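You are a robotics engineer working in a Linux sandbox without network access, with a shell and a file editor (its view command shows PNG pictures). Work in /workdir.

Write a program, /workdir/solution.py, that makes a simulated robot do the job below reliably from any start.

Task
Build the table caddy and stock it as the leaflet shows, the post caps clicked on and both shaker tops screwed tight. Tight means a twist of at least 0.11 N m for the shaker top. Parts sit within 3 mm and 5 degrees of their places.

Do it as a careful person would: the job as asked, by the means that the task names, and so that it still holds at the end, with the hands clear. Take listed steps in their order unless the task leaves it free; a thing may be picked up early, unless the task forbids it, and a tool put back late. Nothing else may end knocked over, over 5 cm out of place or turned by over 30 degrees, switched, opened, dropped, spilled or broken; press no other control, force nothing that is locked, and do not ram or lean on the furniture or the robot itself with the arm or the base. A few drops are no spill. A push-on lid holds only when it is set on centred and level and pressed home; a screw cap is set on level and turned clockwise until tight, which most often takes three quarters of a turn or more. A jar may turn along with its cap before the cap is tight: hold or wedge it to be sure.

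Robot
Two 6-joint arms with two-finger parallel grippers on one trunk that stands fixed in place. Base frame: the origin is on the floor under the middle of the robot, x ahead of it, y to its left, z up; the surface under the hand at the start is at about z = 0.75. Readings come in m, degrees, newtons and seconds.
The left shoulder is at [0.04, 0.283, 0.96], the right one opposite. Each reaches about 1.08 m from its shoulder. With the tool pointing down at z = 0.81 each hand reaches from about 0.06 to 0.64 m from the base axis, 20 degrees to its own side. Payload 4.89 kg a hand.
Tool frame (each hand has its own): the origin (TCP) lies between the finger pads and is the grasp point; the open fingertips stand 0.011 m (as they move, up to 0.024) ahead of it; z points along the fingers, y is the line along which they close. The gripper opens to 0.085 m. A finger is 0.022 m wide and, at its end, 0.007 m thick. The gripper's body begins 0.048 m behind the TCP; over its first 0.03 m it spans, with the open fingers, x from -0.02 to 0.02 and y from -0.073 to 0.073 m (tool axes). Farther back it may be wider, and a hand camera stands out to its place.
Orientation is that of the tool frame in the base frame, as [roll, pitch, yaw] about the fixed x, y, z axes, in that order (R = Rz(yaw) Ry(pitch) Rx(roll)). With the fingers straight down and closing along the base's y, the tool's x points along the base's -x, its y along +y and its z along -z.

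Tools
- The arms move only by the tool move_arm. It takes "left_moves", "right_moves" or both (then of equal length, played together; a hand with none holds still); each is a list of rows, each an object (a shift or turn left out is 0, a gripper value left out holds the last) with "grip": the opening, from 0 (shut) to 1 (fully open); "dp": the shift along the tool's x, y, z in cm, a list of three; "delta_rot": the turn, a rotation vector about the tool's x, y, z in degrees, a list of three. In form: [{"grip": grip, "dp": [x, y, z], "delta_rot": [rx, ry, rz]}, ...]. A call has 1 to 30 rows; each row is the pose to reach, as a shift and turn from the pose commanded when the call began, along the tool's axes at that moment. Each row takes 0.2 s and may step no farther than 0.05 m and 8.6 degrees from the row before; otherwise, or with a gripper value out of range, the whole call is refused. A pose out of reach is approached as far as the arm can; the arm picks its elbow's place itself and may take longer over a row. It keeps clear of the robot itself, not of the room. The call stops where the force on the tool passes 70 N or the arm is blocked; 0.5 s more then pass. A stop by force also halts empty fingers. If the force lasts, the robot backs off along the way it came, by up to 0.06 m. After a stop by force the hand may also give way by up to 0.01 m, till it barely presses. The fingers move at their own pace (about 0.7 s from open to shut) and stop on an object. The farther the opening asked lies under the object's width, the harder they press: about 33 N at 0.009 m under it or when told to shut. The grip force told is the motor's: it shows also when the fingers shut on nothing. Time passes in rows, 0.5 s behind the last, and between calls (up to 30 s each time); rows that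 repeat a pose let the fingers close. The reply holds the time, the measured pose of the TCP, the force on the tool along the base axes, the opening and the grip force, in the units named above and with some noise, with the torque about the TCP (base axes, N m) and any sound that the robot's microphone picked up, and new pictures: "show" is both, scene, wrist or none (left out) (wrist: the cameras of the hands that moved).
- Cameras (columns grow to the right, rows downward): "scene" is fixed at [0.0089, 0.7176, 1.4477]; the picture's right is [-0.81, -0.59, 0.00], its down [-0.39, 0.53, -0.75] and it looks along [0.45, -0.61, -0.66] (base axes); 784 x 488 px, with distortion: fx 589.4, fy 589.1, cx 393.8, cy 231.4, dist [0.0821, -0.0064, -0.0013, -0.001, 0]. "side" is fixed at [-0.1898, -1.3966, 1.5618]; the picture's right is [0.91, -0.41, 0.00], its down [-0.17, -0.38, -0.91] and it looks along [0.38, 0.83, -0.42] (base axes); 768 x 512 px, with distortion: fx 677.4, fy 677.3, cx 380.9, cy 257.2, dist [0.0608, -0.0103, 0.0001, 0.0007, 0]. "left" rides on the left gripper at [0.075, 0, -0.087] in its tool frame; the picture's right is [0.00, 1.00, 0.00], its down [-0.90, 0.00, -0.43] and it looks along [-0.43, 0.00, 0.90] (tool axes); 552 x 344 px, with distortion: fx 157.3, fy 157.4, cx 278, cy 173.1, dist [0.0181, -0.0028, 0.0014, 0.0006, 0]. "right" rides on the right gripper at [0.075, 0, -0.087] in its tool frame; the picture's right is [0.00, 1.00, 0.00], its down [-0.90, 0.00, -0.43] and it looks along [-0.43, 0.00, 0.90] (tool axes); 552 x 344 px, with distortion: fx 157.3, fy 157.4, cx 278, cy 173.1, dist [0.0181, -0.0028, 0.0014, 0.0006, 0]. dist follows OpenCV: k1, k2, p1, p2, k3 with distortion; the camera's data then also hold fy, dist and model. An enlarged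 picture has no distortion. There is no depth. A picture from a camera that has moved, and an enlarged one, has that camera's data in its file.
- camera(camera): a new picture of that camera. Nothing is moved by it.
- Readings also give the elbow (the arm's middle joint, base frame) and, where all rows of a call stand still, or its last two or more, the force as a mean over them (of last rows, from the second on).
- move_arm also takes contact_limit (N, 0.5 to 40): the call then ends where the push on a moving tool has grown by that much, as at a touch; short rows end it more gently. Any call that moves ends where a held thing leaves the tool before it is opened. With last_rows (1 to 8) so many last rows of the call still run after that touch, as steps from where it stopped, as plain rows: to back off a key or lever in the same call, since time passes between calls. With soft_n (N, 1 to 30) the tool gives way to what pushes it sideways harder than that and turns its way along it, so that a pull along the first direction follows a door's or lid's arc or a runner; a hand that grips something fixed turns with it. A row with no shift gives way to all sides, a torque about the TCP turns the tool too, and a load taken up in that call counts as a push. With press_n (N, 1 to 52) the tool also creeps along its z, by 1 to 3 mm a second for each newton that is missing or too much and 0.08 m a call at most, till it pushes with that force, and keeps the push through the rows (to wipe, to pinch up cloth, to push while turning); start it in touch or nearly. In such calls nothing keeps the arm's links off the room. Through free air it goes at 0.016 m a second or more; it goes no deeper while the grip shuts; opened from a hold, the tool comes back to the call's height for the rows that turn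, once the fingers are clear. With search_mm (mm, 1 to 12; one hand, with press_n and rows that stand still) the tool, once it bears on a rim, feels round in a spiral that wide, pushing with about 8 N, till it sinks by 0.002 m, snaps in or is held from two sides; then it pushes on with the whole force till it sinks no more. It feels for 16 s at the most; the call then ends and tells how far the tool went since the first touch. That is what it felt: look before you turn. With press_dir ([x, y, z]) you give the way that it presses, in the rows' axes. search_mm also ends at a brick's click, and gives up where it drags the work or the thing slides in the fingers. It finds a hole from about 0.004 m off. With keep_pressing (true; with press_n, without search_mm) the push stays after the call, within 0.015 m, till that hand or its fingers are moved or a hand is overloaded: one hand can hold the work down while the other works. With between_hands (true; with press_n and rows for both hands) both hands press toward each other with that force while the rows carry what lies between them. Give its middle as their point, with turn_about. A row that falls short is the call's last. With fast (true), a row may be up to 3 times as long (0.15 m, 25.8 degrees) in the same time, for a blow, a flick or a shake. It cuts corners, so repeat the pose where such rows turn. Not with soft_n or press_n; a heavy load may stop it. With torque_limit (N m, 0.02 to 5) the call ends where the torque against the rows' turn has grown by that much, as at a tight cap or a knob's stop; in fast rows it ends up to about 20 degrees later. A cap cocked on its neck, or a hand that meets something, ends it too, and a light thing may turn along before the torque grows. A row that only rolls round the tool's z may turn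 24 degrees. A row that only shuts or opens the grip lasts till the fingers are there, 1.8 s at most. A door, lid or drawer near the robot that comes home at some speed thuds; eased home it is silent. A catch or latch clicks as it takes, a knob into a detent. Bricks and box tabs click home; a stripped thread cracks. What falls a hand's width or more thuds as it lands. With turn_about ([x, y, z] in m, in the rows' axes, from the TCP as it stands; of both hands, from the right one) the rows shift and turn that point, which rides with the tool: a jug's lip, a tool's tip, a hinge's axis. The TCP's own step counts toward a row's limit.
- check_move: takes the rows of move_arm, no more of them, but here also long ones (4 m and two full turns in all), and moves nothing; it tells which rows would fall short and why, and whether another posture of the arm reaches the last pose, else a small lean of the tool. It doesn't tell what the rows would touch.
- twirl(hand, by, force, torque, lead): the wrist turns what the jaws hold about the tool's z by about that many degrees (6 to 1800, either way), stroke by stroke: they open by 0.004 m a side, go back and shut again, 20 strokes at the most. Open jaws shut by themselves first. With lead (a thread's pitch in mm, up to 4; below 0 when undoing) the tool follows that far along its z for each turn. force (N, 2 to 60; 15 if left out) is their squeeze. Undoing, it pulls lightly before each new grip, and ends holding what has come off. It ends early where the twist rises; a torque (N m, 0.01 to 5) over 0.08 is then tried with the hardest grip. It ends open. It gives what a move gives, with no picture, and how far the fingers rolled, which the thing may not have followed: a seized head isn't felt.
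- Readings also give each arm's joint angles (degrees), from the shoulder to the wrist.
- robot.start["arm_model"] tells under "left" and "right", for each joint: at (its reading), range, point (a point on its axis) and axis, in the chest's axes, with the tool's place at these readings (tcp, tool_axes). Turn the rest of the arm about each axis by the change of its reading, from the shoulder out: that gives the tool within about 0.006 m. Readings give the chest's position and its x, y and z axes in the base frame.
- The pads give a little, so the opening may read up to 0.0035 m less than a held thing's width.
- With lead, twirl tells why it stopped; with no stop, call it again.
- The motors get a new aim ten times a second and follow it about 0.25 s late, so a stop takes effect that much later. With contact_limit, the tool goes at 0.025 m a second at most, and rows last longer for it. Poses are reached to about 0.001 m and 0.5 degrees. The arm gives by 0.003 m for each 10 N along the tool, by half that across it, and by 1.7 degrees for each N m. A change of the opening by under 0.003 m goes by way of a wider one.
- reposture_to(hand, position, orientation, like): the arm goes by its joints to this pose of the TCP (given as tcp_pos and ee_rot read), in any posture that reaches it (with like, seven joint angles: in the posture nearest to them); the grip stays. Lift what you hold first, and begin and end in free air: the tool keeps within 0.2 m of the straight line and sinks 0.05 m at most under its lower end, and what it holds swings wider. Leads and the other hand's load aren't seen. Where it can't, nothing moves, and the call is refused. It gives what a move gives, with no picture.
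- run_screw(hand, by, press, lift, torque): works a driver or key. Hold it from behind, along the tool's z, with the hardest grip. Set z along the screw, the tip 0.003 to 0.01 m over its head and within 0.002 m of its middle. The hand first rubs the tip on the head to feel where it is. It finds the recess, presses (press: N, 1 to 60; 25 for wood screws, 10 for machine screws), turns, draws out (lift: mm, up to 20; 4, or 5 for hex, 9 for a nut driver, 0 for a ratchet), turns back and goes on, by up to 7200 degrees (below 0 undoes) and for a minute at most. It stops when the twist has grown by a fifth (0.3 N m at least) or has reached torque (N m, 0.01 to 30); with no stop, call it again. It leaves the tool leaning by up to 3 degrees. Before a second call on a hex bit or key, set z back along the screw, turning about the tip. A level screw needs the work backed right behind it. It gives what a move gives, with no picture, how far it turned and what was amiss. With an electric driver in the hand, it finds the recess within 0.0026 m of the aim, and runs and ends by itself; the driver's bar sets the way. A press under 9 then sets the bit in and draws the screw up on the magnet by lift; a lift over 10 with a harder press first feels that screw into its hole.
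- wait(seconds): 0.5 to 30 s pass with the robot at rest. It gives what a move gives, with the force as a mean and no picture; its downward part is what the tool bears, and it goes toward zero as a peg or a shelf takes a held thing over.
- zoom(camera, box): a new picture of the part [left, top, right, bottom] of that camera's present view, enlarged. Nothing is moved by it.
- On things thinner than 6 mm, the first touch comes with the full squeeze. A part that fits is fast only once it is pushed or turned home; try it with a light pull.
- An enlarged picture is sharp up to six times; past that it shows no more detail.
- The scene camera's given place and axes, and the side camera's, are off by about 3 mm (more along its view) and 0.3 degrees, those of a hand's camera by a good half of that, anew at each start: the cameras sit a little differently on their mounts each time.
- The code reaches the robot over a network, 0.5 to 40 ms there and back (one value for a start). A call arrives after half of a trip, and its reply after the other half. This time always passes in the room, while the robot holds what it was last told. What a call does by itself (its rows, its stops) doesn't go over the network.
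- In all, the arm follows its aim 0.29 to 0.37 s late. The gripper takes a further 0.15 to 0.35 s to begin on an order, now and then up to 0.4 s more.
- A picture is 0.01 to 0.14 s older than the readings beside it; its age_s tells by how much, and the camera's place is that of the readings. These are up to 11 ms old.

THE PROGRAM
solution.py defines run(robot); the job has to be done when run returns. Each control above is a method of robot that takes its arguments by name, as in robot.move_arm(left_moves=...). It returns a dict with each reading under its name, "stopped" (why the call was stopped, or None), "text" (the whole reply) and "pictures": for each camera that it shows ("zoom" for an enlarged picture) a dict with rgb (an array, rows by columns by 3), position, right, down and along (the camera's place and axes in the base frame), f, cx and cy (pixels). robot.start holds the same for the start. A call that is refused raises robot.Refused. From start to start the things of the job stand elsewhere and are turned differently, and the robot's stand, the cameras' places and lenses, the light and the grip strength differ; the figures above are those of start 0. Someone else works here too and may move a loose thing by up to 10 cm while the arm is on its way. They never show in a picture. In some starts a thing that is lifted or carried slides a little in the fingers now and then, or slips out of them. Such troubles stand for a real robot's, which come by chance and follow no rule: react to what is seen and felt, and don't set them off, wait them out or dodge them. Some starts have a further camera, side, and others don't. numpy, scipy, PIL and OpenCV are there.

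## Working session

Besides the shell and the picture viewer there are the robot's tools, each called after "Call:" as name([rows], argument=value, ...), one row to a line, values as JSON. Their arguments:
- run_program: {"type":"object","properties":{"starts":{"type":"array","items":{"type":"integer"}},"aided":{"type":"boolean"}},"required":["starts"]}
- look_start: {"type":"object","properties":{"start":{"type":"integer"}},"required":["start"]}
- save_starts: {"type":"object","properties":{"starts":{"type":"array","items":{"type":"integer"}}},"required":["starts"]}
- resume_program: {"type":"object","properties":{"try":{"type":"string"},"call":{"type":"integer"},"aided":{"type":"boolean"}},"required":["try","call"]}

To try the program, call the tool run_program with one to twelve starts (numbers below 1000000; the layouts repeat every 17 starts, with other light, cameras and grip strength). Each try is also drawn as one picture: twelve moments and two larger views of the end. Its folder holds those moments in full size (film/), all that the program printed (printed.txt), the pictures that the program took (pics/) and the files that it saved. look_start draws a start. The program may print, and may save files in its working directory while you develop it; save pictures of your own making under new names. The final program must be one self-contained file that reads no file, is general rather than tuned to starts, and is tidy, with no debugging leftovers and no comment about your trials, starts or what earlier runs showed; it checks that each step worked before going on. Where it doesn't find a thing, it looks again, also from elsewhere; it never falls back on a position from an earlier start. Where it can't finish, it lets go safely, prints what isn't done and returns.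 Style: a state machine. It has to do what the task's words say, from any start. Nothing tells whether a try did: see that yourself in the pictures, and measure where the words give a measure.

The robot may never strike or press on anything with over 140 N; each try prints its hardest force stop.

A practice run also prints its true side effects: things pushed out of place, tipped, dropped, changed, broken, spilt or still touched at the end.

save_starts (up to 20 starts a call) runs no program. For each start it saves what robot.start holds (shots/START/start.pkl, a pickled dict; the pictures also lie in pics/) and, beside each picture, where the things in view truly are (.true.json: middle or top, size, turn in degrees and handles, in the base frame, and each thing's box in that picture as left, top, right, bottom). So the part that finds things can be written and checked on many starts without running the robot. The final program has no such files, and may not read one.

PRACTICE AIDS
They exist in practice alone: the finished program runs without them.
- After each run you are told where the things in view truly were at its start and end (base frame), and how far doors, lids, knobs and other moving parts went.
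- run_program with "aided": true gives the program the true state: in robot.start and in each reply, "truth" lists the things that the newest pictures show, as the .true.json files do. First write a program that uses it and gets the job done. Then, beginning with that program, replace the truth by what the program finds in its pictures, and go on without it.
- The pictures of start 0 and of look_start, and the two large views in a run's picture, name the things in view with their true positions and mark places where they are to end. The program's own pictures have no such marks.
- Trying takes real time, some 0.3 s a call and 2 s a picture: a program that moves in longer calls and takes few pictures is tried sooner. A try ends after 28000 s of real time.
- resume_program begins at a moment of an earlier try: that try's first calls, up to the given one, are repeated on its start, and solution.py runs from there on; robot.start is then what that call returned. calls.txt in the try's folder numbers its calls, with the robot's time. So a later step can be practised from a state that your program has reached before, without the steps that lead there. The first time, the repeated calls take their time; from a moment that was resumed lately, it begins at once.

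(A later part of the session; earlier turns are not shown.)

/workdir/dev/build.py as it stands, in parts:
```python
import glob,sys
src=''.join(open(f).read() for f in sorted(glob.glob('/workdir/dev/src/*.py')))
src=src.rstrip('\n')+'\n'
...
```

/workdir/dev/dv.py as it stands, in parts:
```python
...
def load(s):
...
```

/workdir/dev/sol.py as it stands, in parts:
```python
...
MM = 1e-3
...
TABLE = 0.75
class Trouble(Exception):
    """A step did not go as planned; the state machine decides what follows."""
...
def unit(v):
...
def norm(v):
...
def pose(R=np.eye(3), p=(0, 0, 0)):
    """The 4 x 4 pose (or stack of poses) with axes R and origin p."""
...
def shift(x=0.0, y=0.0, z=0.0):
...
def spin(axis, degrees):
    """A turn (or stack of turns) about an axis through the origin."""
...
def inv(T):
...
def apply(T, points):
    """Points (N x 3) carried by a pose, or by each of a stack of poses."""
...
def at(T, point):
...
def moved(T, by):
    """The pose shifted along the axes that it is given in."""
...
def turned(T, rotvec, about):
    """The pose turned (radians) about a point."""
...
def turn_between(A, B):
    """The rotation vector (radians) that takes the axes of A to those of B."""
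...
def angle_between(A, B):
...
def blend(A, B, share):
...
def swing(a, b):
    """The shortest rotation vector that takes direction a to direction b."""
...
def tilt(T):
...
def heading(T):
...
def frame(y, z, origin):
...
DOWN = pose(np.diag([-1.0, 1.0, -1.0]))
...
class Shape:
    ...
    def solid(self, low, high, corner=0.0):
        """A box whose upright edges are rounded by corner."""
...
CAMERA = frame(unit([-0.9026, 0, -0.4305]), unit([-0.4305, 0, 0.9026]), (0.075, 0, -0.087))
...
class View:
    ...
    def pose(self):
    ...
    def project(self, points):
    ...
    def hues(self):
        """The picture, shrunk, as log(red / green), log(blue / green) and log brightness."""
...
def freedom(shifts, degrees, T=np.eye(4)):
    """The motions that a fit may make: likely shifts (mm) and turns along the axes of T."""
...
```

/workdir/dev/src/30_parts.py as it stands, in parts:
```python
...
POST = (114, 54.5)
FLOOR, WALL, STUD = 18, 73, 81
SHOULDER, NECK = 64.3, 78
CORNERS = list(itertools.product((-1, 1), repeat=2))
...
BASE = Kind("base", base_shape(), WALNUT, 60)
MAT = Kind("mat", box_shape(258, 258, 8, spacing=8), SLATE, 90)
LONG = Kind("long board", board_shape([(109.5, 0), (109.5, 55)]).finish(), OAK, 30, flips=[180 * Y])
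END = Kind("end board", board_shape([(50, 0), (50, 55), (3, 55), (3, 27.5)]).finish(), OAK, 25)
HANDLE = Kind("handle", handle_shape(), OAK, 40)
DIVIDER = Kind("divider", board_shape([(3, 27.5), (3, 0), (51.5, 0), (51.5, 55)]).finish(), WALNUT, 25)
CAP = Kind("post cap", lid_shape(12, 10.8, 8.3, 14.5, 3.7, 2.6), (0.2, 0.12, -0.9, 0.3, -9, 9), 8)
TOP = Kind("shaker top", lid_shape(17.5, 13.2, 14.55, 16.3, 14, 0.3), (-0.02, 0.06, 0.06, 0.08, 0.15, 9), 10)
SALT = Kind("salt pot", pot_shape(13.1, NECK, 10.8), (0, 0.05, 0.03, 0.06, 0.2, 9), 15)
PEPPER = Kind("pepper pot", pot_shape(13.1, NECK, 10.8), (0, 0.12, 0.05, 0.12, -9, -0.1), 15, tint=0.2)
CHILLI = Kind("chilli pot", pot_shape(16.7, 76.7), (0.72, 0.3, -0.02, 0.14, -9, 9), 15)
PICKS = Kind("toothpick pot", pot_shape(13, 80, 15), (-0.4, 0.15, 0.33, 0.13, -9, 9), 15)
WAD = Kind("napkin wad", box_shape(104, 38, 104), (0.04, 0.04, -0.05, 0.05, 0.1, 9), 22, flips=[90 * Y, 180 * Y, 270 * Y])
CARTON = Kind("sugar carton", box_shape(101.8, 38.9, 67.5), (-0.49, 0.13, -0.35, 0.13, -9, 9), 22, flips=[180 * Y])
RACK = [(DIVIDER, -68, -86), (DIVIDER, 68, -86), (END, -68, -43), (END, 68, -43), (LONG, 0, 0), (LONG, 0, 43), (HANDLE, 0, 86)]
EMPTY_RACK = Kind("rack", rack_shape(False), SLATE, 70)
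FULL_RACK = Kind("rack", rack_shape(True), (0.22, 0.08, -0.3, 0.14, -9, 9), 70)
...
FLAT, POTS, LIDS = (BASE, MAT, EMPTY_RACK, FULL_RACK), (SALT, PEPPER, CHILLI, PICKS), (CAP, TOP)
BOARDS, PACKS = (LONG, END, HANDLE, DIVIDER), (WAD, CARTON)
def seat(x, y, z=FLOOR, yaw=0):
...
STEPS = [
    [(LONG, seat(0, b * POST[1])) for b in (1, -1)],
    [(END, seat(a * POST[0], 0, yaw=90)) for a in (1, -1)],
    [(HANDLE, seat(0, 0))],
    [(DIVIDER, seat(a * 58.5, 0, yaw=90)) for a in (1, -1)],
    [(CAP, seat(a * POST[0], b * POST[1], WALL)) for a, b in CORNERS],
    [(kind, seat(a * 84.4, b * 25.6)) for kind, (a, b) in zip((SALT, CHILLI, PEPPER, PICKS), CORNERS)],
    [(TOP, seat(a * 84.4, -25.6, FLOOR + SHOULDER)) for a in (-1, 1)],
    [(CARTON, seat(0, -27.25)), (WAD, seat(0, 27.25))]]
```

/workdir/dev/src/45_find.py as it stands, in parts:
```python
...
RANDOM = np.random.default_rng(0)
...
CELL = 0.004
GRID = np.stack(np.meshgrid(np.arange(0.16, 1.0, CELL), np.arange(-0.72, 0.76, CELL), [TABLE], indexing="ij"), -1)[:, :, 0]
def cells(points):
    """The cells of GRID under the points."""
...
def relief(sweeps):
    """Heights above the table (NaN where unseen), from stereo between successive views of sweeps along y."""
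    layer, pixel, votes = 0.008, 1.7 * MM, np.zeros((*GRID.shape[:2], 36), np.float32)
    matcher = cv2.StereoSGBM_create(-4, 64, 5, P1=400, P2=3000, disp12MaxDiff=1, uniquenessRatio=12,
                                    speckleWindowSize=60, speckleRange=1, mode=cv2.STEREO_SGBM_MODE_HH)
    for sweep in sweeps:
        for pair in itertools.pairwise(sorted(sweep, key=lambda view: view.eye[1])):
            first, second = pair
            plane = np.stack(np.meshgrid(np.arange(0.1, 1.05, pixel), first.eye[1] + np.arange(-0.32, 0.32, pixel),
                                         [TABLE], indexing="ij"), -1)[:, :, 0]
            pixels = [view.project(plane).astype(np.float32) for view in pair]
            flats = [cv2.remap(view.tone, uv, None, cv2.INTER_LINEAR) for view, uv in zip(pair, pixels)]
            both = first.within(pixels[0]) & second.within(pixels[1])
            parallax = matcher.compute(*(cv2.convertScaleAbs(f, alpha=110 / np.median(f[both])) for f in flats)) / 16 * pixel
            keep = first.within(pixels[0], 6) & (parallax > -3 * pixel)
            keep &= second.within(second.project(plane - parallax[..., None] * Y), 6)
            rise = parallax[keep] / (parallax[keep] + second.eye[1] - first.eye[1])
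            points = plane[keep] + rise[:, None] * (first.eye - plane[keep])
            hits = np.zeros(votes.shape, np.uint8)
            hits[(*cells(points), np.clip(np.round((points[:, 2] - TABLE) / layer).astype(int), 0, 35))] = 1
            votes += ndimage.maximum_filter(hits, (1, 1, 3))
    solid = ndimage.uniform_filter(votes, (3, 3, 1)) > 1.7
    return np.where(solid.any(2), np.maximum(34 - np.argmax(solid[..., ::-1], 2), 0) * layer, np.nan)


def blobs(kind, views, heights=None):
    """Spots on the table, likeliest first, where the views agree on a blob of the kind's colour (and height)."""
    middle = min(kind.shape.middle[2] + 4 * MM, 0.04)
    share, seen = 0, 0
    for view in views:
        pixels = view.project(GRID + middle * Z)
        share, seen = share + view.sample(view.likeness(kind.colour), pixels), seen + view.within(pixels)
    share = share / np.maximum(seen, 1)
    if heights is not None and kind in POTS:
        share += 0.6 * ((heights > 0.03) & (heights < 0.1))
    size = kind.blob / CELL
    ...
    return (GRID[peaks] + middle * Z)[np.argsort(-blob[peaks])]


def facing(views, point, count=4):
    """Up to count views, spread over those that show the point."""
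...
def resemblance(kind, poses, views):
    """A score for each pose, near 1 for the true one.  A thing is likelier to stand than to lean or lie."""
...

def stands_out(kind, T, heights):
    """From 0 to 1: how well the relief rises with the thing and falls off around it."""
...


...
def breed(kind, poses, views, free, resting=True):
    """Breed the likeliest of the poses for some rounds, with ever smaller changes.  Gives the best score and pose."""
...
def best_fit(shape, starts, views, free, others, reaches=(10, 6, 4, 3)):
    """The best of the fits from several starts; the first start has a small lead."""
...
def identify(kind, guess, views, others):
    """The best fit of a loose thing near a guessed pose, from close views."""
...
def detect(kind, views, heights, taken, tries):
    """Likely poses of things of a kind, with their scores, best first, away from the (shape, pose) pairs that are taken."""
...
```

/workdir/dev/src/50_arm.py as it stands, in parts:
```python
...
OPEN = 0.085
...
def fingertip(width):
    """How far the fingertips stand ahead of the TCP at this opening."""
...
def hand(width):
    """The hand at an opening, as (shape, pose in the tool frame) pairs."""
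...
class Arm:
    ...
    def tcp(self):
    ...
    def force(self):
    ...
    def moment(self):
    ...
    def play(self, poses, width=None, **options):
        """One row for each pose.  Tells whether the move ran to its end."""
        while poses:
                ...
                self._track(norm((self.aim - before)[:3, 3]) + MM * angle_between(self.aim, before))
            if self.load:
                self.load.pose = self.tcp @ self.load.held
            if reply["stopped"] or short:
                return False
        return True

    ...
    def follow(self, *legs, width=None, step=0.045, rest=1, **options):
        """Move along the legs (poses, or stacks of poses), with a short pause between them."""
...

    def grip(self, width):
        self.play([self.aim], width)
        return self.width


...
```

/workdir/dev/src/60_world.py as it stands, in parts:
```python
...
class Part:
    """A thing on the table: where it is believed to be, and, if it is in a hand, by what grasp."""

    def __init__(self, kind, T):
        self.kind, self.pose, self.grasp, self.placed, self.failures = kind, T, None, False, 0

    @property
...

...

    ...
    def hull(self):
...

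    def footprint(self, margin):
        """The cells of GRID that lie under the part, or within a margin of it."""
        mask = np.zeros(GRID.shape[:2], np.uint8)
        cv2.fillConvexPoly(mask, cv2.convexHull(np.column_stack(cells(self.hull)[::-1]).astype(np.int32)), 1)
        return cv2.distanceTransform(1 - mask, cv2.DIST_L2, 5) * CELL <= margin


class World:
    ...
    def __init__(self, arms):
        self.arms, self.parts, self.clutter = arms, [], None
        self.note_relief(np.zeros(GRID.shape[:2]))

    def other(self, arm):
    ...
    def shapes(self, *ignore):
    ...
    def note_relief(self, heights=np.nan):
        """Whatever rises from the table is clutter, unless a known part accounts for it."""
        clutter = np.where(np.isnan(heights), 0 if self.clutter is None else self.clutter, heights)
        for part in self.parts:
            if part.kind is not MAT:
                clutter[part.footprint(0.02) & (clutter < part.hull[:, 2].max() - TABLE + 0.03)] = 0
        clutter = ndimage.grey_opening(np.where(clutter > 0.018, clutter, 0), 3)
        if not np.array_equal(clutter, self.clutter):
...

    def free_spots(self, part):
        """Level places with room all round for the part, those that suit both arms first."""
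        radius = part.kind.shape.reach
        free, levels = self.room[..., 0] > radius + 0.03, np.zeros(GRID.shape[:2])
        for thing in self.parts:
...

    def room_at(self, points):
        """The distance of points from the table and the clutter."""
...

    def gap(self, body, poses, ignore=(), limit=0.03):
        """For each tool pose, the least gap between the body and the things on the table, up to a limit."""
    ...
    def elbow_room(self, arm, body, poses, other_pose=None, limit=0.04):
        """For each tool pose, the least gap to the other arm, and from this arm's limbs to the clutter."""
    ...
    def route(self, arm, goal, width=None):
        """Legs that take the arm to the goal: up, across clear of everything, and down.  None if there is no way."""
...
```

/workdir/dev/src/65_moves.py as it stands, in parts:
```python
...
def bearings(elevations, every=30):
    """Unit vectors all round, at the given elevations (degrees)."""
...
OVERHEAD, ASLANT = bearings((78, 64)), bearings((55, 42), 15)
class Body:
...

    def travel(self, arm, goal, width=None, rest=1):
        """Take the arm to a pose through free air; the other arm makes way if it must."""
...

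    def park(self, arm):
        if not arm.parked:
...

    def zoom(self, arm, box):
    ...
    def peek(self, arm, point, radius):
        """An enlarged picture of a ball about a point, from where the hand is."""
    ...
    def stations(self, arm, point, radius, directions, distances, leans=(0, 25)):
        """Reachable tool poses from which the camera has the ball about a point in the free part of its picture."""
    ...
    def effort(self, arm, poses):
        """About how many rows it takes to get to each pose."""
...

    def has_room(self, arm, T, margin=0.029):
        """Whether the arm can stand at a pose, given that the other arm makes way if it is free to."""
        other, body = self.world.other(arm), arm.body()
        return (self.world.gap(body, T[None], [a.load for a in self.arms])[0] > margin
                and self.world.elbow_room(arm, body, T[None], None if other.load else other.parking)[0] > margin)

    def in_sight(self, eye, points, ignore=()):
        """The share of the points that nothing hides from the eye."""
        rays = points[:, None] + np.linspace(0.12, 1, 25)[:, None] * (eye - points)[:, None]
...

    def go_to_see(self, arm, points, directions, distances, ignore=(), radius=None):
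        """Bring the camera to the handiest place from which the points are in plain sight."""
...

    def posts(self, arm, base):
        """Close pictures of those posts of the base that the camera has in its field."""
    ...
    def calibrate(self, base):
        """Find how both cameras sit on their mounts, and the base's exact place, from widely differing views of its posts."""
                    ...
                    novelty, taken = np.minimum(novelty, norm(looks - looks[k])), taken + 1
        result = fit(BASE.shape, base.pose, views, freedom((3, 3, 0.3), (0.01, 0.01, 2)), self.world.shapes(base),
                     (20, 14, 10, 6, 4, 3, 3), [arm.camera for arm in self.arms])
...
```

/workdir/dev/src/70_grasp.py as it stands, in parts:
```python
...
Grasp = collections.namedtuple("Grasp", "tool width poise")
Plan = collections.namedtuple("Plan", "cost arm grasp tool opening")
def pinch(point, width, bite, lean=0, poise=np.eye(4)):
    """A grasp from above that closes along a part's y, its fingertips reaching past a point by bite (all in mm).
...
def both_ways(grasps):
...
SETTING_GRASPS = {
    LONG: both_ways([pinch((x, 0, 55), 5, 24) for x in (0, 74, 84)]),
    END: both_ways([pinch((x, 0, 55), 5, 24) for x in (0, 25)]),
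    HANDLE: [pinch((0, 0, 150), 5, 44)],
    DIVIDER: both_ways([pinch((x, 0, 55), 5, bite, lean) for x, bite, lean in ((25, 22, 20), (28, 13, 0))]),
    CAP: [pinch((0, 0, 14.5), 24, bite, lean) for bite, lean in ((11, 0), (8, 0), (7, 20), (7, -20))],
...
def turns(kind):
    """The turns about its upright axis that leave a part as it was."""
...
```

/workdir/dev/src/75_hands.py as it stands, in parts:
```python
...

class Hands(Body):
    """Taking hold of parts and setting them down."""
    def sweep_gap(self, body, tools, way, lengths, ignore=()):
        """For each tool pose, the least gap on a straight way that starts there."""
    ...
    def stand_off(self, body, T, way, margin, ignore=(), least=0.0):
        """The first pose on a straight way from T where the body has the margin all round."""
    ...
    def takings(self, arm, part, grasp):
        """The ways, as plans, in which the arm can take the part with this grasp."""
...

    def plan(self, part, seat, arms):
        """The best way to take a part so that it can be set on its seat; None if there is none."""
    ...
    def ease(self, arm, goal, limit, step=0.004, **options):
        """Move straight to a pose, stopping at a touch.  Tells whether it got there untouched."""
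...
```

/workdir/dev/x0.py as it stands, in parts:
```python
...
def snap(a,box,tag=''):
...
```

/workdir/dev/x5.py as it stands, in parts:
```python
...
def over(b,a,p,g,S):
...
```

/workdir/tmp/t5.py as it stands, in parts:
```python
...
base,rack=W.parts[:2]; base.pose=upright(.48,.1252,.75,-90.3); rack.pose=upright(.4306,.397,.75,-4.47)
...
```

```bash
cd /workdir; python3 - <<'E'
import re
def sub(f,a,b,n=1):
    s=open('dev/src/'+f).read(); assert a in s,(f,a); open('dev/src/'+f,'w').write(s.replace(a,b,n))
sub('30_parts.py','''[(TOP, seat(a * 84.4, -25.6, FLOOR + SHOULDER)) for a in (-1, 1)],''','''[(TOP, seat(a * 84.4, -25.6, FLOOR + TIGHT)) for a in (-1, 1)],''')
sub('30_parts.py','SHOULDER, NECK = 64.3, 78','SHOULDER, TIGHT, NECK = 64.3, 66.2, 78')
sub('45_find.py','''    return np.where(solid.any(2), np.maximum(34 - np.argmax(solid[..., ::-1], 2), 0) * layer, np.nan)''',
'''    heights = solid.any(2) * np.maximum(34 - np.argmax(solid[..., ::-1], 2), 0) * layer
    covered = sum(view.within(view.project(GRID)) for sweep in sweeps for view in sweep) > 3
    return np.where(covered | solid.any(2), heights, np.nan)''')
sub('45_find.py','def blobs(kind, views, heights=None):','def blobs(kind, views, heights):')
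sub('45_find.py','if heights is not None and kind in POTS:','if kind in POTS:')
sub('45_find.py','''def stands_out(''','''def colouring(kind, T, views):
    """From 0 to 1: how much of the thing has the colour of its kind."""
    within, inside = sum(view.resemblance(kind, T[None]) for view in views)[2:4, 0]
    return within / max(inside, 1)


def stands_out(''')
sub('50_arm.py','''            if self.load:
                self.load.pose = self.tcp @ self.load.held
''','''            if self.load:
                self.load.pose = self.tcp @ self.load.held
                if self.width < self.load.grasp.width - 4 * MM:
                    raise Trouble(f"the {self.drop().kind.name} slipped out of the fingers")
''')
sub('50_arm.py','''    def grip(self, width):
        self.play([self.aim], width)
        return self.width
''','''    def ease(self, goal, limit, step=0.004):
        """Move straight to a pose, stopping at a touch.  Gives the distance that is left."""
        self.follow(goal, step=step, rest=0, contact_limit=limit)
        return norm((self.tcp - goal)[:3, 3])

    def hold(self, T):
        """Stand still at a pose, long enough for a steady reading of force and moment."""
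        self.play([T] * 3)

    def grip(self, width):
        self.play([self.aim], width)
        return self.width

    def drop(self):
        """Note that the hand no longer holds its load."""
        part, self.load = self.load, None
        part.sure = False
        return part
''')
sub('60_world.py','''    """A thing on the table: where it is believed to be, and, if it is in a hand, by what grasp."""

    def __init__(self, kind, T):
        self.kind, self.pose, self.grasp, self.placed, self.failures = kind, T, None, False, 0
''','''    """A thing on the table: where it is believed to be, whether that is sure, how it is held, and on which seat it sits."""

    def __init__(self, kind, T):
        self.kind, self.pose, self.sure, self.grasp, self.seat, self.failures = kind, T, False, None, None, 0

    @property
    def loose(self):
        return self.seat is None and self.kind not in FLAT
''')
sub('60_world.py','''        self.arms, self.parts, self.clutter = arms, [], None
        self.note_relief(np.zeros(GRID.shape[:2]))
''','''        self.arms, self.parts, self.heights, self.clutter = arms, [], np.zeros(GRID.shape[:2]), None
        self.note_relief()
''')
sub('60_world.py','''        clutter = np.where(np.isnan(heights), 0 if self.clutter is None else self.clutter, heights)
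        for part in self.parts:
            if part.kind is not MAT:
                clutter[part.footprint(0.02) & (clutter < part.hull[:, 2].max() - TABLE + 0.03)] = 0
''','''        self.heights = np.where(np.isnan(heights), self.heights, heights)
        clutter = self.heights.copy()
        for part in self.parts:
            if part.kind is not MAT:
                own = part.footprint(0.02) & (self.heights < part.hull[:, 2].max() - TABLE + 0.03)
                clutter[own] = 0
                self.heights[own & part.sure] = 0
''')
sub('60_world.py','''    def footprint(self, margin):
        """The cells of GRID that lie under the part, or within a margin of it."""
        mask = np.zeros(GRID.shape[:2], np.uint8)
        cv2.fillConvexPoly(mask, cv2.convexHull(np.column_stack(cells(self.hull)[::-1]).astype(np.int32)), 1)
        return cv2.distanceTransform(1 - mask, cv2.DIST_L2, 5) * CELL <= margin
''','''    def gap(self, other, limit):
        return self.kind.shape.gap(other.kind.shape, (inv(self.pose) @ other.pose)[None], limit)[0]


def footprint(points, margin):
    """The cells of GRID that lie under the points' convex hull, grown by a margin (or shrunk, if that is negative)."""
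    mask = np.zeros(GRID.shape[:2], np.uint8)
    cv2.fillConvexPoly(mask, cv2.convexHull(np.column_stack(cells(points)[::-1]).astype(np.int32)), 1)
    outside, inside = (cv2.distanceTransform(image, cv2.DIST_L2, 5) * CELL for image in (1 - mask, mask))
    return outside - inside <= margin
''')
sub('60_world.py','own = part.footprint(0.02) &','own = footprint(part.hull, 0.02) &')
s=open('dev/src/60_world.py').read(); a=s.index('        radius = part.kind.shape.reach\n'); b=s.index('    def room_at')
s=s[:a]+'''        radius, levels = norm(part.kind.shape.high[:2]), np.zeros(GRID.shape[:2])
        table = np.vstack([thing.hull for thing in self.parts if thing.kind in FLAT])
        free = footprint(table, -radius - 0.01) & (self.room[..., 0] > radius + 0.03)
        for thing in self.parts:
            if thing.kind is MAT:
                inside = footprint(thing.hull, -radius - 0.004)
                free &= inside | ~footprint(thing.hull, radius + 0.008)
                levels[inside] = MAT.shape.high[2]
            elif thing is not part:
                free &= ~footprint(thing.hull, radius + 0.02)
        spots = (GRID + levels[..., None] * Z)[::5, ::5][free[::5, ::5]]
        return spots[np.argsort(norm(spots - (0.44, 0, TABLE)))]

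'''+s[b:]
open('dev/src/60_world.py','w').write(s)

s=open('dev/src/65_moves.py').read()
a=s.index('    def travel('); b=s.index('    def park(')
s=s[:a]+'''    def handiest(self, point):
        """The two arms, first the one on the side of the point."""
        return self.arms if point[1] > 0.03 else self.arms[::-1]

    def travel(self, arm, goal, width=None, rest=1):
        """Take the arm to a pose through free air; the other arm makes way if it must."""
        legs, other = self.world.route(arm, goal, width), self.world.other(arm)
        if legs is None and not other.load:
            self.park(other)
            legs = self.world.route(arm, goal, width)
        if legs is None:
            raise Trouble(f"the {arm.name} arm found no way")
        if not arm.follow(*legs, width=width, rest=rest):
            raise Trouble(f"the {arm.name} arm was stopped on its way")

'''+s[b:]
a=s.index('    def has_room('); b=s.index('    def in_sight(')
s=s[:a]+'''    def has_room(self, arm, T, margin=0.029):
        """Whether the arm can stand at a pose.  The other arm makes way if it is free, and needs room to go down if not."""
        other, body = self.world.other(arm), arm.body()
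        theirs = [other.aim, moved(other.aim, -0.1 * Z)] if other.load else [other.parking]
        return (self.world.gap(body, T[None], [a.load for a in self.arms])[0] > margin
                and all(self.world.elbow_room(arm, body, T[None], there)[0] > margin for there in theirs))

'''+s[b:]
a=s.index('    def go_to_see('); b=s.index('    def posts(')
s=s[:a]+'''    def go_to_see(self, points, radius, directions, distances, ignore=()):
        """Bring a free hand's camera to the handiest place from which the points are in plain sight.  Gives its arm, if any."""
        middle, found = (points.min(0) + points.max(0)) / 2, []
        for arm in self.handiest(middle):
            if arm.load or max((entry[0] for entry in found), default=0) > 0.7:
                continue
            poses, tried = self.stations(arm, middle, radius, directions, distances), []
            for T in poses[np.argsort(self.effort(arm, poses) + 0.1 * (180 - tilt(poses)))][:400]:
                eye = at(T, CAMERA[:3, 3])
                if all(norm(eye - other) > MM for other in tried) and self.has_room(arm, T):
                    tried.append(eye)
                    found.append((self.in_sight(eye, points, ignore), arm, T))
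                    if found[-1][0] > 0.9 or len(tried) > 20:
                        break
        for _, arm, T in sorted(found, key=lambda entry: -entry[0])[:4]:
            try:
                self.travel(arm, T, rest=2)
                return arm
            except Trouble:
                pass
        return None

'''+s[b:]
a=s.index('        result = fit(BASE.shape, base.pose, views')
s=s[:a]+'''        return fit(BASE.shape, base.pose, views, freedom((3, 3, 0.3), (0.01, 0.01, 2)), self.world.shapes(base),
                   (20, 14, 10, 6, 4, 3, 3), [arm.camera for arm in self.arms])
'''
open('dev/src/65_moves.py','w').write(s)
E
cat > dev/src/67_finder.py <<'E'


# ------------------------------------------------------ keeping track of the parts

KIT = {CARTON: 1, WAD: 1, CHILLI: 1, PICKS: 1, SALT: 1, PEPPER: 1, TOP: 2, CAP: 4}
SWEEPS = (0.53, 0.4, 0.66)


class Finder(Body):
    """Finding the parts, and measuring how they lie: on the table, in the hand and in the caddy."""

    def __init__(self, robot):
        super().__init__(robot)
        self.base = Part(BASE, spin(Z, -90))
        self.parts = self.world.parts
        self.parts.append(self.base)

    def loose(self, *kinds):
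        return [part for part in self.parts if part.loose and part.kind in kinds]

    def screens(self, part):
        """What may hide a part: all others but those that are merely suspected."""
        return self.world.shapes(part, *(other for other in self.loose(*KIT) if not other.sure))

    def sweep(self, x, y=None):
        """Look down from a row of places across the whole table, or about y.  Gives the pictures and the relief."""
        rows = [(arm, 0.04 + arm.side * np.arange(-0.04, 0.61, 0.08)) for arm in self.arms]
        if y is not None:
            rows = [(self.handiest((x, y))[0], y + np.arange(-0.2, 0.21, 0.08))]
        sweeps = []
        for arm, ys in rows:
            self.park(self.world.other(arm))
            R = (spin(Z, 90 * arm.side) @ DOWN)[:3, :3]
            poses = pose(R, np.outer(ys, Y) + (x, 0, 1.24) - R @ CAMERA[:3, 3])
            sweeps.append([])
            for T in poses[arm.slack(poses) > 2]:
                self.travel(arm, T, rest=2)
                sweeps[-1].append(self.zoom(arm, (140, 0, 416, 172)))
            if y is None:
                arm.camera.cast = np.median(np.vstack([view.hues[::4, 150:400:4, :2] for view in sweeps[-1]]), (0, 1))
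        heights = relief(sweeps)
        self.world.note_relief(heights)
        return sum(sweeps, []), heights

    def move_caddy(self, T):
        """Take the base to be at a new pose, with all that sits on it."""
        change = T @ inv(self.base.pose)
        for part in self.parts:
            if part is self.base or part.seat is not None:
                part.pose = change @ part.pose

    def find_base(self):
        """Sweep the table till the base is found.  Gives the last sweep."""
        before = self.base.pose
        for x in SWEEPS:
            views, heights = self.sweep(x)
            for _, T in detect(BASE, views, heights, [], 2):
                self.move_caddy(min(T, T @ spin(Z, 180), key=lambda S: angle_between(S, before)))
                self.world.note_relief()
                result = self.calibrate(self.base)
                if result.support > 0.35:
                    self.move_caddy(result.pose)
                    self.base.sure = True
                    return views, heights
        raise Trouble("the base is not to be seen")

    def take_stock(self, views, heights):
        """Put on the model what a sweep shows of the rack, the mat and the loose parts."""
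        for _, T in detect(FULL_RACK, views, heights, [], 3)[:1]:
            T = fit(FULL_RACK.shape, T, facing(views, T[:3, 3], 6), freedom((4, 4, 0.3), (0.01, 0.01, 2)), (), (6, 4, 3, 2)).pose
            self.parts += [Part(EMPTY_RACK, T), *(Part(kind, T @ seat(x, y, 8)) for kind, x, y in RACK)]
        self.parts += [Part(MAT, T) for _, T in detect(MAT, views, heights, [], 1)]
        for kind, count in KIT.items():
            taken = [(part.kind.shape, part.pose) for part in self.parts if part.loose]
            self.parts += [Part(kind, T) for _, T in detect(kind, views, heights, taken, count + 4)[:count]]
        self.world.note_relief()

    def study(self, part):
        """Look closely at a loose part from two sides.  If it is not there, it is struck from the model."""
        kind, views = part.kind, []
        radius = max(0.05, kind.shape.reach * (0.75 if kind in BOARDS else 1) + 0.012)
        points = apply(part.pose, kind.inside[:8]) * (1, 1, 0) + part.hull[:, 2].max() * Z
        for side in (1, -1):
            if kind in BOARDS and tilt(part.pose) < 45:
                directions = [way for way in bearings((62,), 15) if side * way @ part.pose[:3, 1] > 0.35]
            else:
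                directions = [way for way in OVERHEAD if all(way @ unit(view.eye - part.middle) < 0.92 for view in views)]
            arm = self.go_to_see(points, radius, directions, (0.26, 0.33), [part])
            views += [self.peek(arm, part.middle, radius)] if arm else []
        if views:
            result = identify(kind, part.pose, views, self.screens(part))
            part.pose = result.pose
            rivals = [other for other in self.parts if other is not part and other.kind not in FLAT and other.gap(part, MM) < -5 * MM]
            part.sure = (result.support > 0.42 and result.count > 30 and not any(other.sure for other in rivals)
                         and (kind in BOARDS or colouring(kind, part.pose, views) > 0.25))
        for phantom in rivals if part.sure else [part]:
            self.parts.remove(phantom)
        self.world.note_relief()
        return part.sure

    def seek(self, kind, near=None):
        """Sweep the table, first near a point, till a further part of the kind is found and confirmed."""
        rows, misses = [(x, None) for x in SWEEPS], []
        if near is not None:
            rows.insert(0, (np.clip(near[0], *SWEEPS[1:]), np.clip(near[1], -0.4, 0.4)))
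        for row in rows:
            views, heights = self.sweep(*row)
            taken = [(part.kind.shape, part.pose) for part in self.parts if part.kind not in FLAT and (part.sure or part.kind is kind)]
            suspects = [Part(kind, T) for _, T in detect(kind, views, heights, taken, 9)]
            for part in [part for part in suspects if all(norm(part.middle - miss) > 0.015 for miss in misses)][:3]:
                misses.append(part.middle)
                self.parts.append(part)
                if self.study(part):
                    return part
        raise Trouble(f"a {kind.name} is not to be found")

    def confirm(self, part):
        """The part, measured afresh if there is any doubt; or another of its kind, if it has gone."""
        if part.sure or self.study(part):
            return part
        found = self.seek(part.kind, part.middle)
        found.failures = part.failures
        return found

    def still_there(self, arm, part, point):
        """Whether a last look, from where the hand is, shows the part's edges near a point where they are expected."""
        view = self.peek(arm, point, 0.05)
        result = fit(part.kind.shape, part.pose, [view], freedom((2, 2, 0.1), (0.1, 0.1, 2)), self.screens(part), (10, 6, 4, 3))
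        return result.count < 12 or (result.support > 0.3 and norm(at(result.pose @ inv(part.pose), point) - point) < 2.5 * MM)

    def caddy_views(self, arm):
        return [self.peek(arm, at(self.base.pose, (x, 0, 0.055)), 0.095) for x in (-0.065, 0.065)]

    def refit_base(self, views):
        result = fit(BASE.shape, self.base.pose, views, freedom((2, 2, 0.05), (0.01, 0.01, 1)), self.screens(self.base), (12, 8, 5, 3, 3))
        if result.support < 0.25:
            self.base.sure = False
            raise Trouble("the base is not where it was")
        self.move_caddy(result.pose)

    def refit_load(self, arm, watcher=None):
        """Measure how the load sits in the fingers, by the hand's own camera and by that of a watching arm."""
        part = arm.load
        shape, lookers = part.kind.shape, [looker for looker in (arm, watcher) if looker]
        views = [self.peek(looker, part.middle, shape.reach + 0.012) for looker in lookers]
        free = freedom((3, 0.3, 3), (0.2, 3, 0.2), arm.tcp)
        starts = [part.pose, breed(part.kind, part.pose[None], views, 2 * free, resting=False)[1]]
        result = best_fit(shape, starts, views, free, self.screens(part), (14, 8, 5, 3))
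        if result.support > 0.3:
            part.pose, part.grasp = result.pose, part.grasp._replace(tool=inv(result.pose) @ arm.tcp)

    def watch(self, part, also=np.zeros((0, 3))):
        """Bring the free hand's camera to where it sees a face of the held part, and some further points.  Gives its arm, if any."""
        points = np.vstack([apply(part.pose, part.kind.inside[:8]), also])
        directions = ASLANT[np.abs(ASLANT @ part.pose[:3, 1]) > 0.35]
        return self.go_to_see(points, 0.09, directions, (0.32, 0.42), [part, self.base])

    def view_caddy(self):
        """Pictures of the caddy from both sides of its handle; the base's pose is brought up to date."""
        views, all_round = [], np.vstack([bearings((66,), 15), bearings((55,), 15)])
        for side in (1, -1):
            points = apply(self.base.pose, [(x, side * 0.03, 0.09) for x in (-0.1, -0.075, 0.075, 0.1)])
            directions = all_round[side * all_round @ self.base.pose[:3, 1] > 0.25]
            arm = self.go_to_see(points, 0.09, directions, (0.3, 0.38), [part for part in self.parts if not part.loose])
            views += self.caddy_views(arm) if arm else []
        self.refit_base(views)
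        return views

    def examine(self, part, views):
        """Measure a part in the caddy.  Tells whether it is there at all."""
        nominal = self.base.pose @ part.seat
        starts = [nominal]
        if part.kind in POTS:
            starts += [nominal @ spin(Z, turn) for turn in (-30, -12, 12, 30)]
        elif part.kind is DIVIDER:
            starts += [nominal @ spin(Z, turn) for turn in (-7, 7)]
        if part.kind in (*POTS, *PACKS):
            starts += [nominal @ shift(x * MM, y * MM) for x, y in ((4, 0), (-4, 0), (0, 4), (0, -4))]
        result = best_fit(part.kind.shape, starts, views, freedom((2, 2, 1), (0.05, 0.05, 3), nominal), self.screens(part), (7, 5, 3, 2))
        if result.count > 20:
            part.pose = result.pose
        return result.count <= 20 or result.support > 0.3
E
cat >> dev/src/70_grasp.py <<'E'


@functools.cache
def any_grasps(kind):
    """Grasps from all sides, across each extent of a part that the fingers can span."""
    centre, half, _ = kind.shape.solids[0]
    grasps = []
    for closing, first in ((Y, -Z), (Z, Y)):
        width = 2 * half @ closing
        if width < 0.07:
            shifts = [0] if half[0] < 0.04 else [0, 0.028 - half[0], half[0] - 0.028]
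            for way, x, bite in itertools.product(at(spin(closing, np.arange(0, 360, 22.5)), first), shifts, (4, 7, 11, 24)):
                point = centre + x * X
                depth = np.min((half + np.sign(way) * (point - centre)) / np.maximum(np.abs(way), 1e-6))
                if bite * MM < depth + 0.012 and (bite > 10 or depth < 0.012):
                    grasps.append(Grasp(frame(closing, way, point + way * (bite * MM - depth - fingertip(width))), width, np.eye(4)))
    return both_ways(grasps)
E
python3 - <<'E'
s=open('/workdir/dev/src/75_hands.py').read()
s=s.replace('class Hands(Body):','class Hands(Finder):')
a=s.index('    def plan(self, part, seat, arms):')
s=s[:a]+'''    def setting(self, arm, seat):
        """The tool pose with which the arm sets its load, as it sits in the fingers, on a seat; None if there is none."""
        for rise in (0, 2 * MM, 4 * MM):
            tools, costs = self.settings(arm, arm.load, arm.load.grasp, moved(seat, rise * Z))
            if len(tools):
                return moved(tools[np.argmin(costs + 0.1 * self.effort(arm, tools))], -rise * Z)
        return None

    def plan(self, part, seat):
        """The best way to take a part so that it can be set on its seat; None if there is none."""
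        plans = []
        for (rank, grasp), (order, arm) in itertools.product(enumerate(SETTING_GRASPS[part.kind]), enumerate(self.handiest(part.middle))):
            handicap = 1.5 * (rank // 2) + 2 * order
            if not plans or handicap + 2.3 < min(plan.cost for plan in plans):
                costs = self.settings(arm, part, grasp, seat)[1]
                plans += [plan._replace(cost=plan.cost + costs.min() + handicap) for plan in self.takings(arm, part, grasp)] if len(costs) else []
        return min(plans, key=lambda plan: plan.cost, default=None)

    def detour(self, part, seat=None):
        """A way to take a part so as to stand it on a free spot, or else to hand it over on its way to a seat."""
        plans = [plan for grasp in any_grasps(part.kind) if (part.pose @ turns(part.kind) @ grasp.tool)[:, 2, 2].min() < -0.6
                 for arm in self.arms for plan in self.takings(arm, part, grasp) if tilt(plan.tool) > 125]
        plans.sort(key=lambda plan: plan.cost + 0.05 * (180 - tilt(plan.tool)) + 100 * norm(plan.tool[:3, 3] - part.middle))
        plans = list({(plan.arm, id(plan.grasp)): plan for plan in plans[::-1]}.values())
        plans.sort(key=lambda plan: plan.cost + 0.05 * (180 - tilt(plan.tool)) + 100 * norm(plan.tool[:3, 3] - part.middle))
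        for plan in plans[:30]:
            if self.resting(plan.arm, part, plan.grasp) is not None:
                return plan
        return next((plan for plan in plans[:30] if seat is not None and self.meeting(plan.arm, part, plan.grasp, seat)), None)

    def resting(self, arm, part, grasp):
        """A tool pose that stands the part upright on a free spot; None if there is none."""
        if part.kind not in BOARDS and tilt(grasp.tool) > 120:
            for spot in self.world.free_spots(part)[:40:3]:
                tools = shift(*spot) @ spin(Z, np.arange(0, 360, 30)) @ grasp.tool
                tools = tools[np.minimum(arm.slack(tools), arm.slack(moved(tools, 0.08 * Z))) > 8]
                for tool in tools[np.argsort(self.effort(arm, tools))]:
                    if (self.sweep_gap(hand(grasp.width + 0.008), tool[None], Z, (0, 0.03, 0.06), [part])[0] > 1.5 * MM
                            and self.world.elbow_room(arm, hand(OPEN), tool[None], self.world.other(arm).parking)[0] > 0.02):
                        return tool
        return None

    def meeting(self, giver, part, grasp, seat):
        """For a handover: the giver's tool pose, and the taker's plan with its tool pose in the part's frame; None if there is none."""
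        taker, back = self.world.other(giver), shift(z=-0.08)
        poses = MEETINGS @ shift(*-part.kind.shape.middle)
        poses = poses[(tilt(poses) < (30 if part.kind in POTS else 180))
                      & (np.minimum(giver.slack(poses @ grasp.tool), giver.slack(poses @ grasp.tool @ back)) > 10)]
        for onward in SETTING_GRASPS[part.kind]:
            if not len(self.settings(taker, part, onward, seat)[0]) and self.resting(taker, part, onward) is None:
                continue
            tools = (part.kind.flips[:, None] @ turns(part.kind) @ onward.tool).reshape(-1, 4, 4)
            gaps = hands_gap(inv(grasp.tool) @ tools, grasp.width, onward.width)
            for tool in tools[np.argsort(-gaps)][:min(6, np.sum(gaps > 2 * MM))]:
                slack = np.minimum(taker.slack(poses @ tool), taker.slack(poses @ tool @ back))
                usable = poses[slack > 10]
                for T in usable[np.argsort(self.effort(giver, usable @ grasp.tool) + self.effort(taker, usable @ tool))][:12]:
                    if (self.world.gap(hand(OPEN), T @ np.stack([grasp.tool, tool, tool @ back]), [part]).min() > 0.029
                            and self.world.elbow_room(giver, hand(OPEN), (T @ grasp.tool)[None], taker.parking)[0] > 0.029
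                            and self.world.elbow_room(taker, hand(onward.width), (T @ tool @ back)[None], T @ grasp.tool)[0] > 0.029):
                        return T @ grasp.tool, Plan(0, taker, onward, tool, onward.width + 0.014)
        return None

    def seize(self, plan, part):
        """Bring the open hand over the part, make sure that it is still there, and close the fingers on it."""
        arm, tool, name = plan.arm, plan.tool, part.kind.name
        self.travel(arm, self.stand_off(hand(plan.opening), tool, -tool[:3, 2], 0.014, least=0.07), plan.opening, rest=2)
        if not self.still_there(arm, part, at(tool, 0.012 * Z)):
            raise Trouble(f"the {name} is not where it was")
        if arm.ease(tool, 4) > 2.5 * MM:
            raise Trouble(f"the hand met something on its way to the {name}")
        arm.follow(tool, rest=0)
        if not -4 * MM < arm.grip(0) - plan.grasp.width < 2.5 * MM:
            raise Trouble(f"the fingers did not close on the {name}")
        middle = at(inv(plan.grasp.tool), part.kind.shape.middle)
        offset = (at(inv(arm.tcp) @ tool, middle) - middle) * (1, 0, 1)
        arm.load, part.grasp = part, plan.grasp._replace(tool=plan.grasp.tool @ shift(*-offset))
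        part.pose = arm.tcp @ part.held

    def withdraw(self, arm):
        """Draw the hand out till it has room all round: upwards, or back along its fingers if that is freer."""
        body, ways = arm.body(), [Z] if arm.load else [Z, -arm.aim[:3, 2]]
        way = max(ways, key=lambda way: self.sweep_gap(body, arm.aim[None], way, np.arange(0.006, 0.08, 0.012), [arm.load])[0])
        arm.follow(self.stand_off(body, arm.aim, way, 0.015, [arm.load]), step=0.012)

    def hover(self, arm, tool):
        """Bring the load straight above where the tool pose would set it."""
        self.travel(arm, self.stand_off(arm.body(), tool, Z, 0.024, [arm.load]), rest=2)

    def lower(self, arm, tool, limit=3):
        """Lower the load till it stands."""
        if arm.ease(moved(tool, -2.5 * MM * Z), limit) > 7 * MM:
            raise Trouble(f"the {arm.load.kind.name} does not go down to its place")

    def release(self, arm):
        part, arm.load = arm.load, None
        arm.grip(arm.width + 0.005)
        return part

    def put_down(self, arm, tool):
        self.hover(arm, tool)
        self.lower(arm, tool)
        part = self.release(arm)
        self.withdraw(arm)
        part.sure = False

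    def hand_over(self, giver, tool, plan):
        part = giver.load
        self.travel(giver, tool, rest=2)
        labelled = part.pose
        self.refit_load(giver, self.watch(part))
        now = min(part.pose @ part.kind.flips, key=lambda T: angle_between(T, labelled))
        self.seize(plan._replace(tool=now @ plan.tool), part)
        giver.load = None
        giver.grip(giver.width + 0.01)
        giver.follow(giver.aim @ shift(z=-0.08), step=0.012)
        self.park(giver)
'''
s=s.replace('''class Hands(Finder):''','''MEETINGS = pose(Rotation.random(4000, 0).as_matrix(), RANDOM.uniform((0.36, -0.15, 1.02), (0.52, 0.15, 1.14), (4000, 3)))


def hands_gap(poses, giving, taking):
    """For each pose of a taking hand in the frame of a giving one, their least gap as one comes and the other goes."""
    gaps = np.full(len(poses), 0.006)
    for back in np.arange(0, 0.07, 0.015):
        for mine, theirs, between in [(giving, taking + 0.014 * (back > 0), poses @ shift(z=-back)), (giving + 0.01, taking, shift(z=back) @ poses)]:
            for (first, _), (second, _) in itertools.product(hand(mine), hand(theirs)):
                gaps = np.minimum(gaps, first.gap(second, between, 0.006))
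    return gaps


class Hands(Finder):''')
open('/workdir/dev/src/75_hands.py','w').write(s)
E
cat > dev/src/80_fitter.py <<'E'


# ------------------------------------------------------------- fitting the parts

SLOT_LEVELS = {LONG: (55,), END: (55,), HANDLE: (27.5,), DIVIDER: (55, 27.5)}
POCKET = np.array([86, 27, 0]) * MM
PITCH, TIGHT_TWIST = 2.55 * MM, 0.18


class Fitter(Hands):
    """The joints of the caddy: slots, click caps and threads; and setting right what sits askew."""

    def strain(self, arm):
        """The upward push on a held board, and its twist in its own plane, about the TCP and about its foot."""
        normal, height = arm.load.pose[:3, 1], (arm.tcp - arm.load.pose)[:3, 3] * Z
        return np.array([arm.force[2], arm.moment @ normal, (arm.moment + np.cross(height, arm.force)) @ normal])

    def thread(self, arm, tool, level):
        """Lower a board past the level where it enters a slot, feeling round if it catches.  Gives the tool pose that fits."""
        if arm.ease(moved(tool, (level + 2) * MM * Z), 4) < 4 * MM:
            arm.hold(arm.aim)
            calm, height, catches, fitting = self.strain(arm), 2.0, 0, tool
            while catches < 14:
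                height -= 1.1
                arm.hold(moved(fitting, (level + height) * MM * Z))
                push, *twists = self.strain(arm) - calm
                if push > 2.5 or np.abs(twists).min() > 0.13:
                    height, catches = min(height + 2.6, 1.6), catches + 1
                    fitting = moved(tool, at(spin(Z, 137.5 * catches), 0.35 * math.sqrt(catches) * MM * X))
                elif height < -3:
                    return fitting
        raise Trouble(f"the {arm.load.kind.name} does not enter its slots")

    def slide_in(self, arm, tool):
        for level in SLOT_LEVELS[arm.load.kind]:
            tool = self.thread(arm, tool, level)
        self.lower(arm, tool, 6)

    def click_on(self, arm, tool):
        """Press a cap on to its stud till it is heard to snap."""
        if arm.ease(moved(tool, 0.011 * Z), 4) < 4 * MM:
            for limit in (25, 35):
                heard = len(self.link.heard)
                arm.ease(moved(tool, -0.0004 * limit * Z), limit, step=0.002)
                if any("snap" in sound or "click" in sound for sound in self.link.heard[heard:]):
                    arm.follow(tool)
                    return
        raise Trouble("the post cap did not click on")

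    def free_arc(self, arm, top, grasp, seat):
        """The tool pose at which the longest clockwise stroke begins that the hand has room for on a top, and its degrees."""
        tools = seat @ spin(Z, np.arange(0, -360, -7.5)) @ grasp.tool
        free = arm.slack(tools) > 3
        if free.any():
            free[free] = self.sweep_gap(hand(grasp.width + 0.007), tools[free], Z, (0, 0.01, 0.04), [top]) > 2.5 * MM
        lengths = [np.argmin(np.append(np.roll(free, -k), False)) for k in range(len(free))]
        return tools[np.argmax(lengths)], min(7.5 * (max(lengths) - 1), 120)

    def settings(self, arm, part, grasp, seat):
        if part.kind is not TOP:
            return super().settings(arm, part, grasp, seat)
        tool, degrees = self.free_arc(arm, part, SETTING_GRASPS[TOP][0], self.pocket_axis(seat))
        if degrees < 40 or tilt(grasp.tool) < 165 or arm.slack(moved(tool, 0.12 * Z)) < 2:
            return np.zeros((0, 4, 4)), np.zeros(0)
        tool = turned(tool, swing(at(tool @ inv(grasp.tool), Z) - at(tool @ inv(grasp.tool), 0 * Z), Z), tool[:3, 3])
        return moved(tool, seat[:3, 3] - (tool @ inv(grasp.tool))[:3, 3])[None], np.array([150 / degrees])

    def pocket_axis(self, seat):
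        """A top's seat moved to the middle of its pocket, where the pot has room to turn till it wedges."""
        x, y, z = (inv(self.base.pose) @ seat)[:3, 3]
        return self.base.pose @ shift(*np.sign((x, y, 0)) * POCKET + z * Z)

    def set_on_neck(self, arm, tool):
        """Rest a top on its pot's neck, where the thread takes it."""
        if arm.ease(moved(tool, 0.014 * Z), 3) > 4 * MM or not 0.001 < arm.ease(tool, 3, step=0.002) < 0.013:
            raise Trouble("the shaker top does not rest on its pot")
        arm.play([arm.aim] * 8, press_n=4)
        arm.follow(arm.aim)

    def stroke(self, arm, start, degrees, step):
        """Turn a top clockwise under a light press; from the first resistance on, by small steps.  Tells whether it is tight."""
        def pressed(turn, depth):
            return moved(start, -(depth + PITCH * turn / 360) * Z) @ spin(Z, turn)

        rows = [pressed(turn, 3 * MM) for turn in (0, *np.arange(0, degrees, step), degrees)]
        if arm.play([*rows, pressed(degrees, 0)], torque_limit=0.13):
            return False
        for turn in np.arange(angle_between(start, arm.tcp), degrees, 2):
            arm.hold(pressed(turn, 1.5 * MM))
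            if arm.moment[2] > TIGHT_TWIST:
                arm.hold(arm.aim)
                if arm.moment[2] > 0.8 * TIGHT_TWIST:
                    return True
        arm.follow(pressed(degrees, 0))
        return False

    def screw_tight(self, arm, pot, seat):
        """Screw the held top home, stroke by stroke.  The pot turns along at the end, till its pocket wedges it."""
        top, grasp = arm.load, SETTING_GRASPS[TOP][0]
        start, degrees = self.free_arc(arm, top, grasp, self.pocket_axis(seat))
        tight, turned_by = self.stroke(arm, arm.aim, degrees, 6), degrees
        arm.follow(moved(arm.aim, (start @ inv(grasp.tool) - top.pose)[:3, 3] * (1, 1, 0)))
        while not tight:
            if turned_by > 1300:
                raise Trouble("the shaker top does not get tight")
            arm.grip(grasp.width + 0.007)
            arm.play([blend(arm.aim, start, share) for share in np.linspace(0, 1, 2 + int(degrees / 7.5))[1:]] + [start])
            arm.grip(0)
            top.grasp = grasp
            tight, turned_by = self.stroke(arm, start, degrees, 6 if turned_by + degrees < 450 else 3), turned_by + degrees
        self.turn_back(arm, pot)

    def turn_back(self, arm, pot):
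        """With the tight top in the fingers, turn its wedged pot square again and slide it to its seat."""
        top, nominal = arm.load, self.base.pose @ pot.seat
        arm.follow(arm.tcp @ spin(Z, -2))
        view = self.peek(arm, at(pot.pose, 0.06 * Z), 0.04)
        starts = [moved(nominal, (top.pose - nominal)[:3, 3] * (1, 1, 0)) @ spin(Z, turn) for turn in range(-36, 1, 9)]
        result = best_fit(pot.kind.shape, starts, [view], freedom((1, 1, 0.3), (0.01, 0.01, 5)), self.screens(pot), (8, 5, 3))
        goal = moved(nominal @ inv(result.pose) @ arm.tcp, (result.pose - nominal)[2, 3] * Z)
        arm.follow(pose(goal[:3, :3], arm.tcp[:3, 3]), goal)

    def nudge(self, part, seat):
        """Grip a part where it stands in the caddy, and shift it to its seat."""
        plan = self.plan(part, seat)
        if plan is None:
            raise Trouble(f"the {part.kind.name} is out of place and cannot be gripped")
        self.seize(plan, part)
        goal = min(seat @ turns(part.kind) @ part.grasp.tool, key=lambda T: angle_between(T, plan.tool))
        plan.arm.ease(moved(goal, (plan.arm.aim - goal)[2, 3] * Z + 0.4 * MM * Z), 8, step=0.001)
        self.release(plan.arm)
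        self.withdraw(plan.arm)

    def drag(self, pack, seat):
        """Press two fingertips on a pack's top, and slide it to its seat."""
        error = inv(seat) @ pack.pose
        outward = 1.5 * MM * np.sign(pack.seat[1, 3]) * Y
        start = pose(error[:3, :3], error[:3, 3] * (1, 0.5, 0) + outward)
        tools = seat @ start @ spin(Z, np.array([90, 270])) @ pinch((0, 0, pack.kind.shape.high[2] / MM), 60, 0).tool
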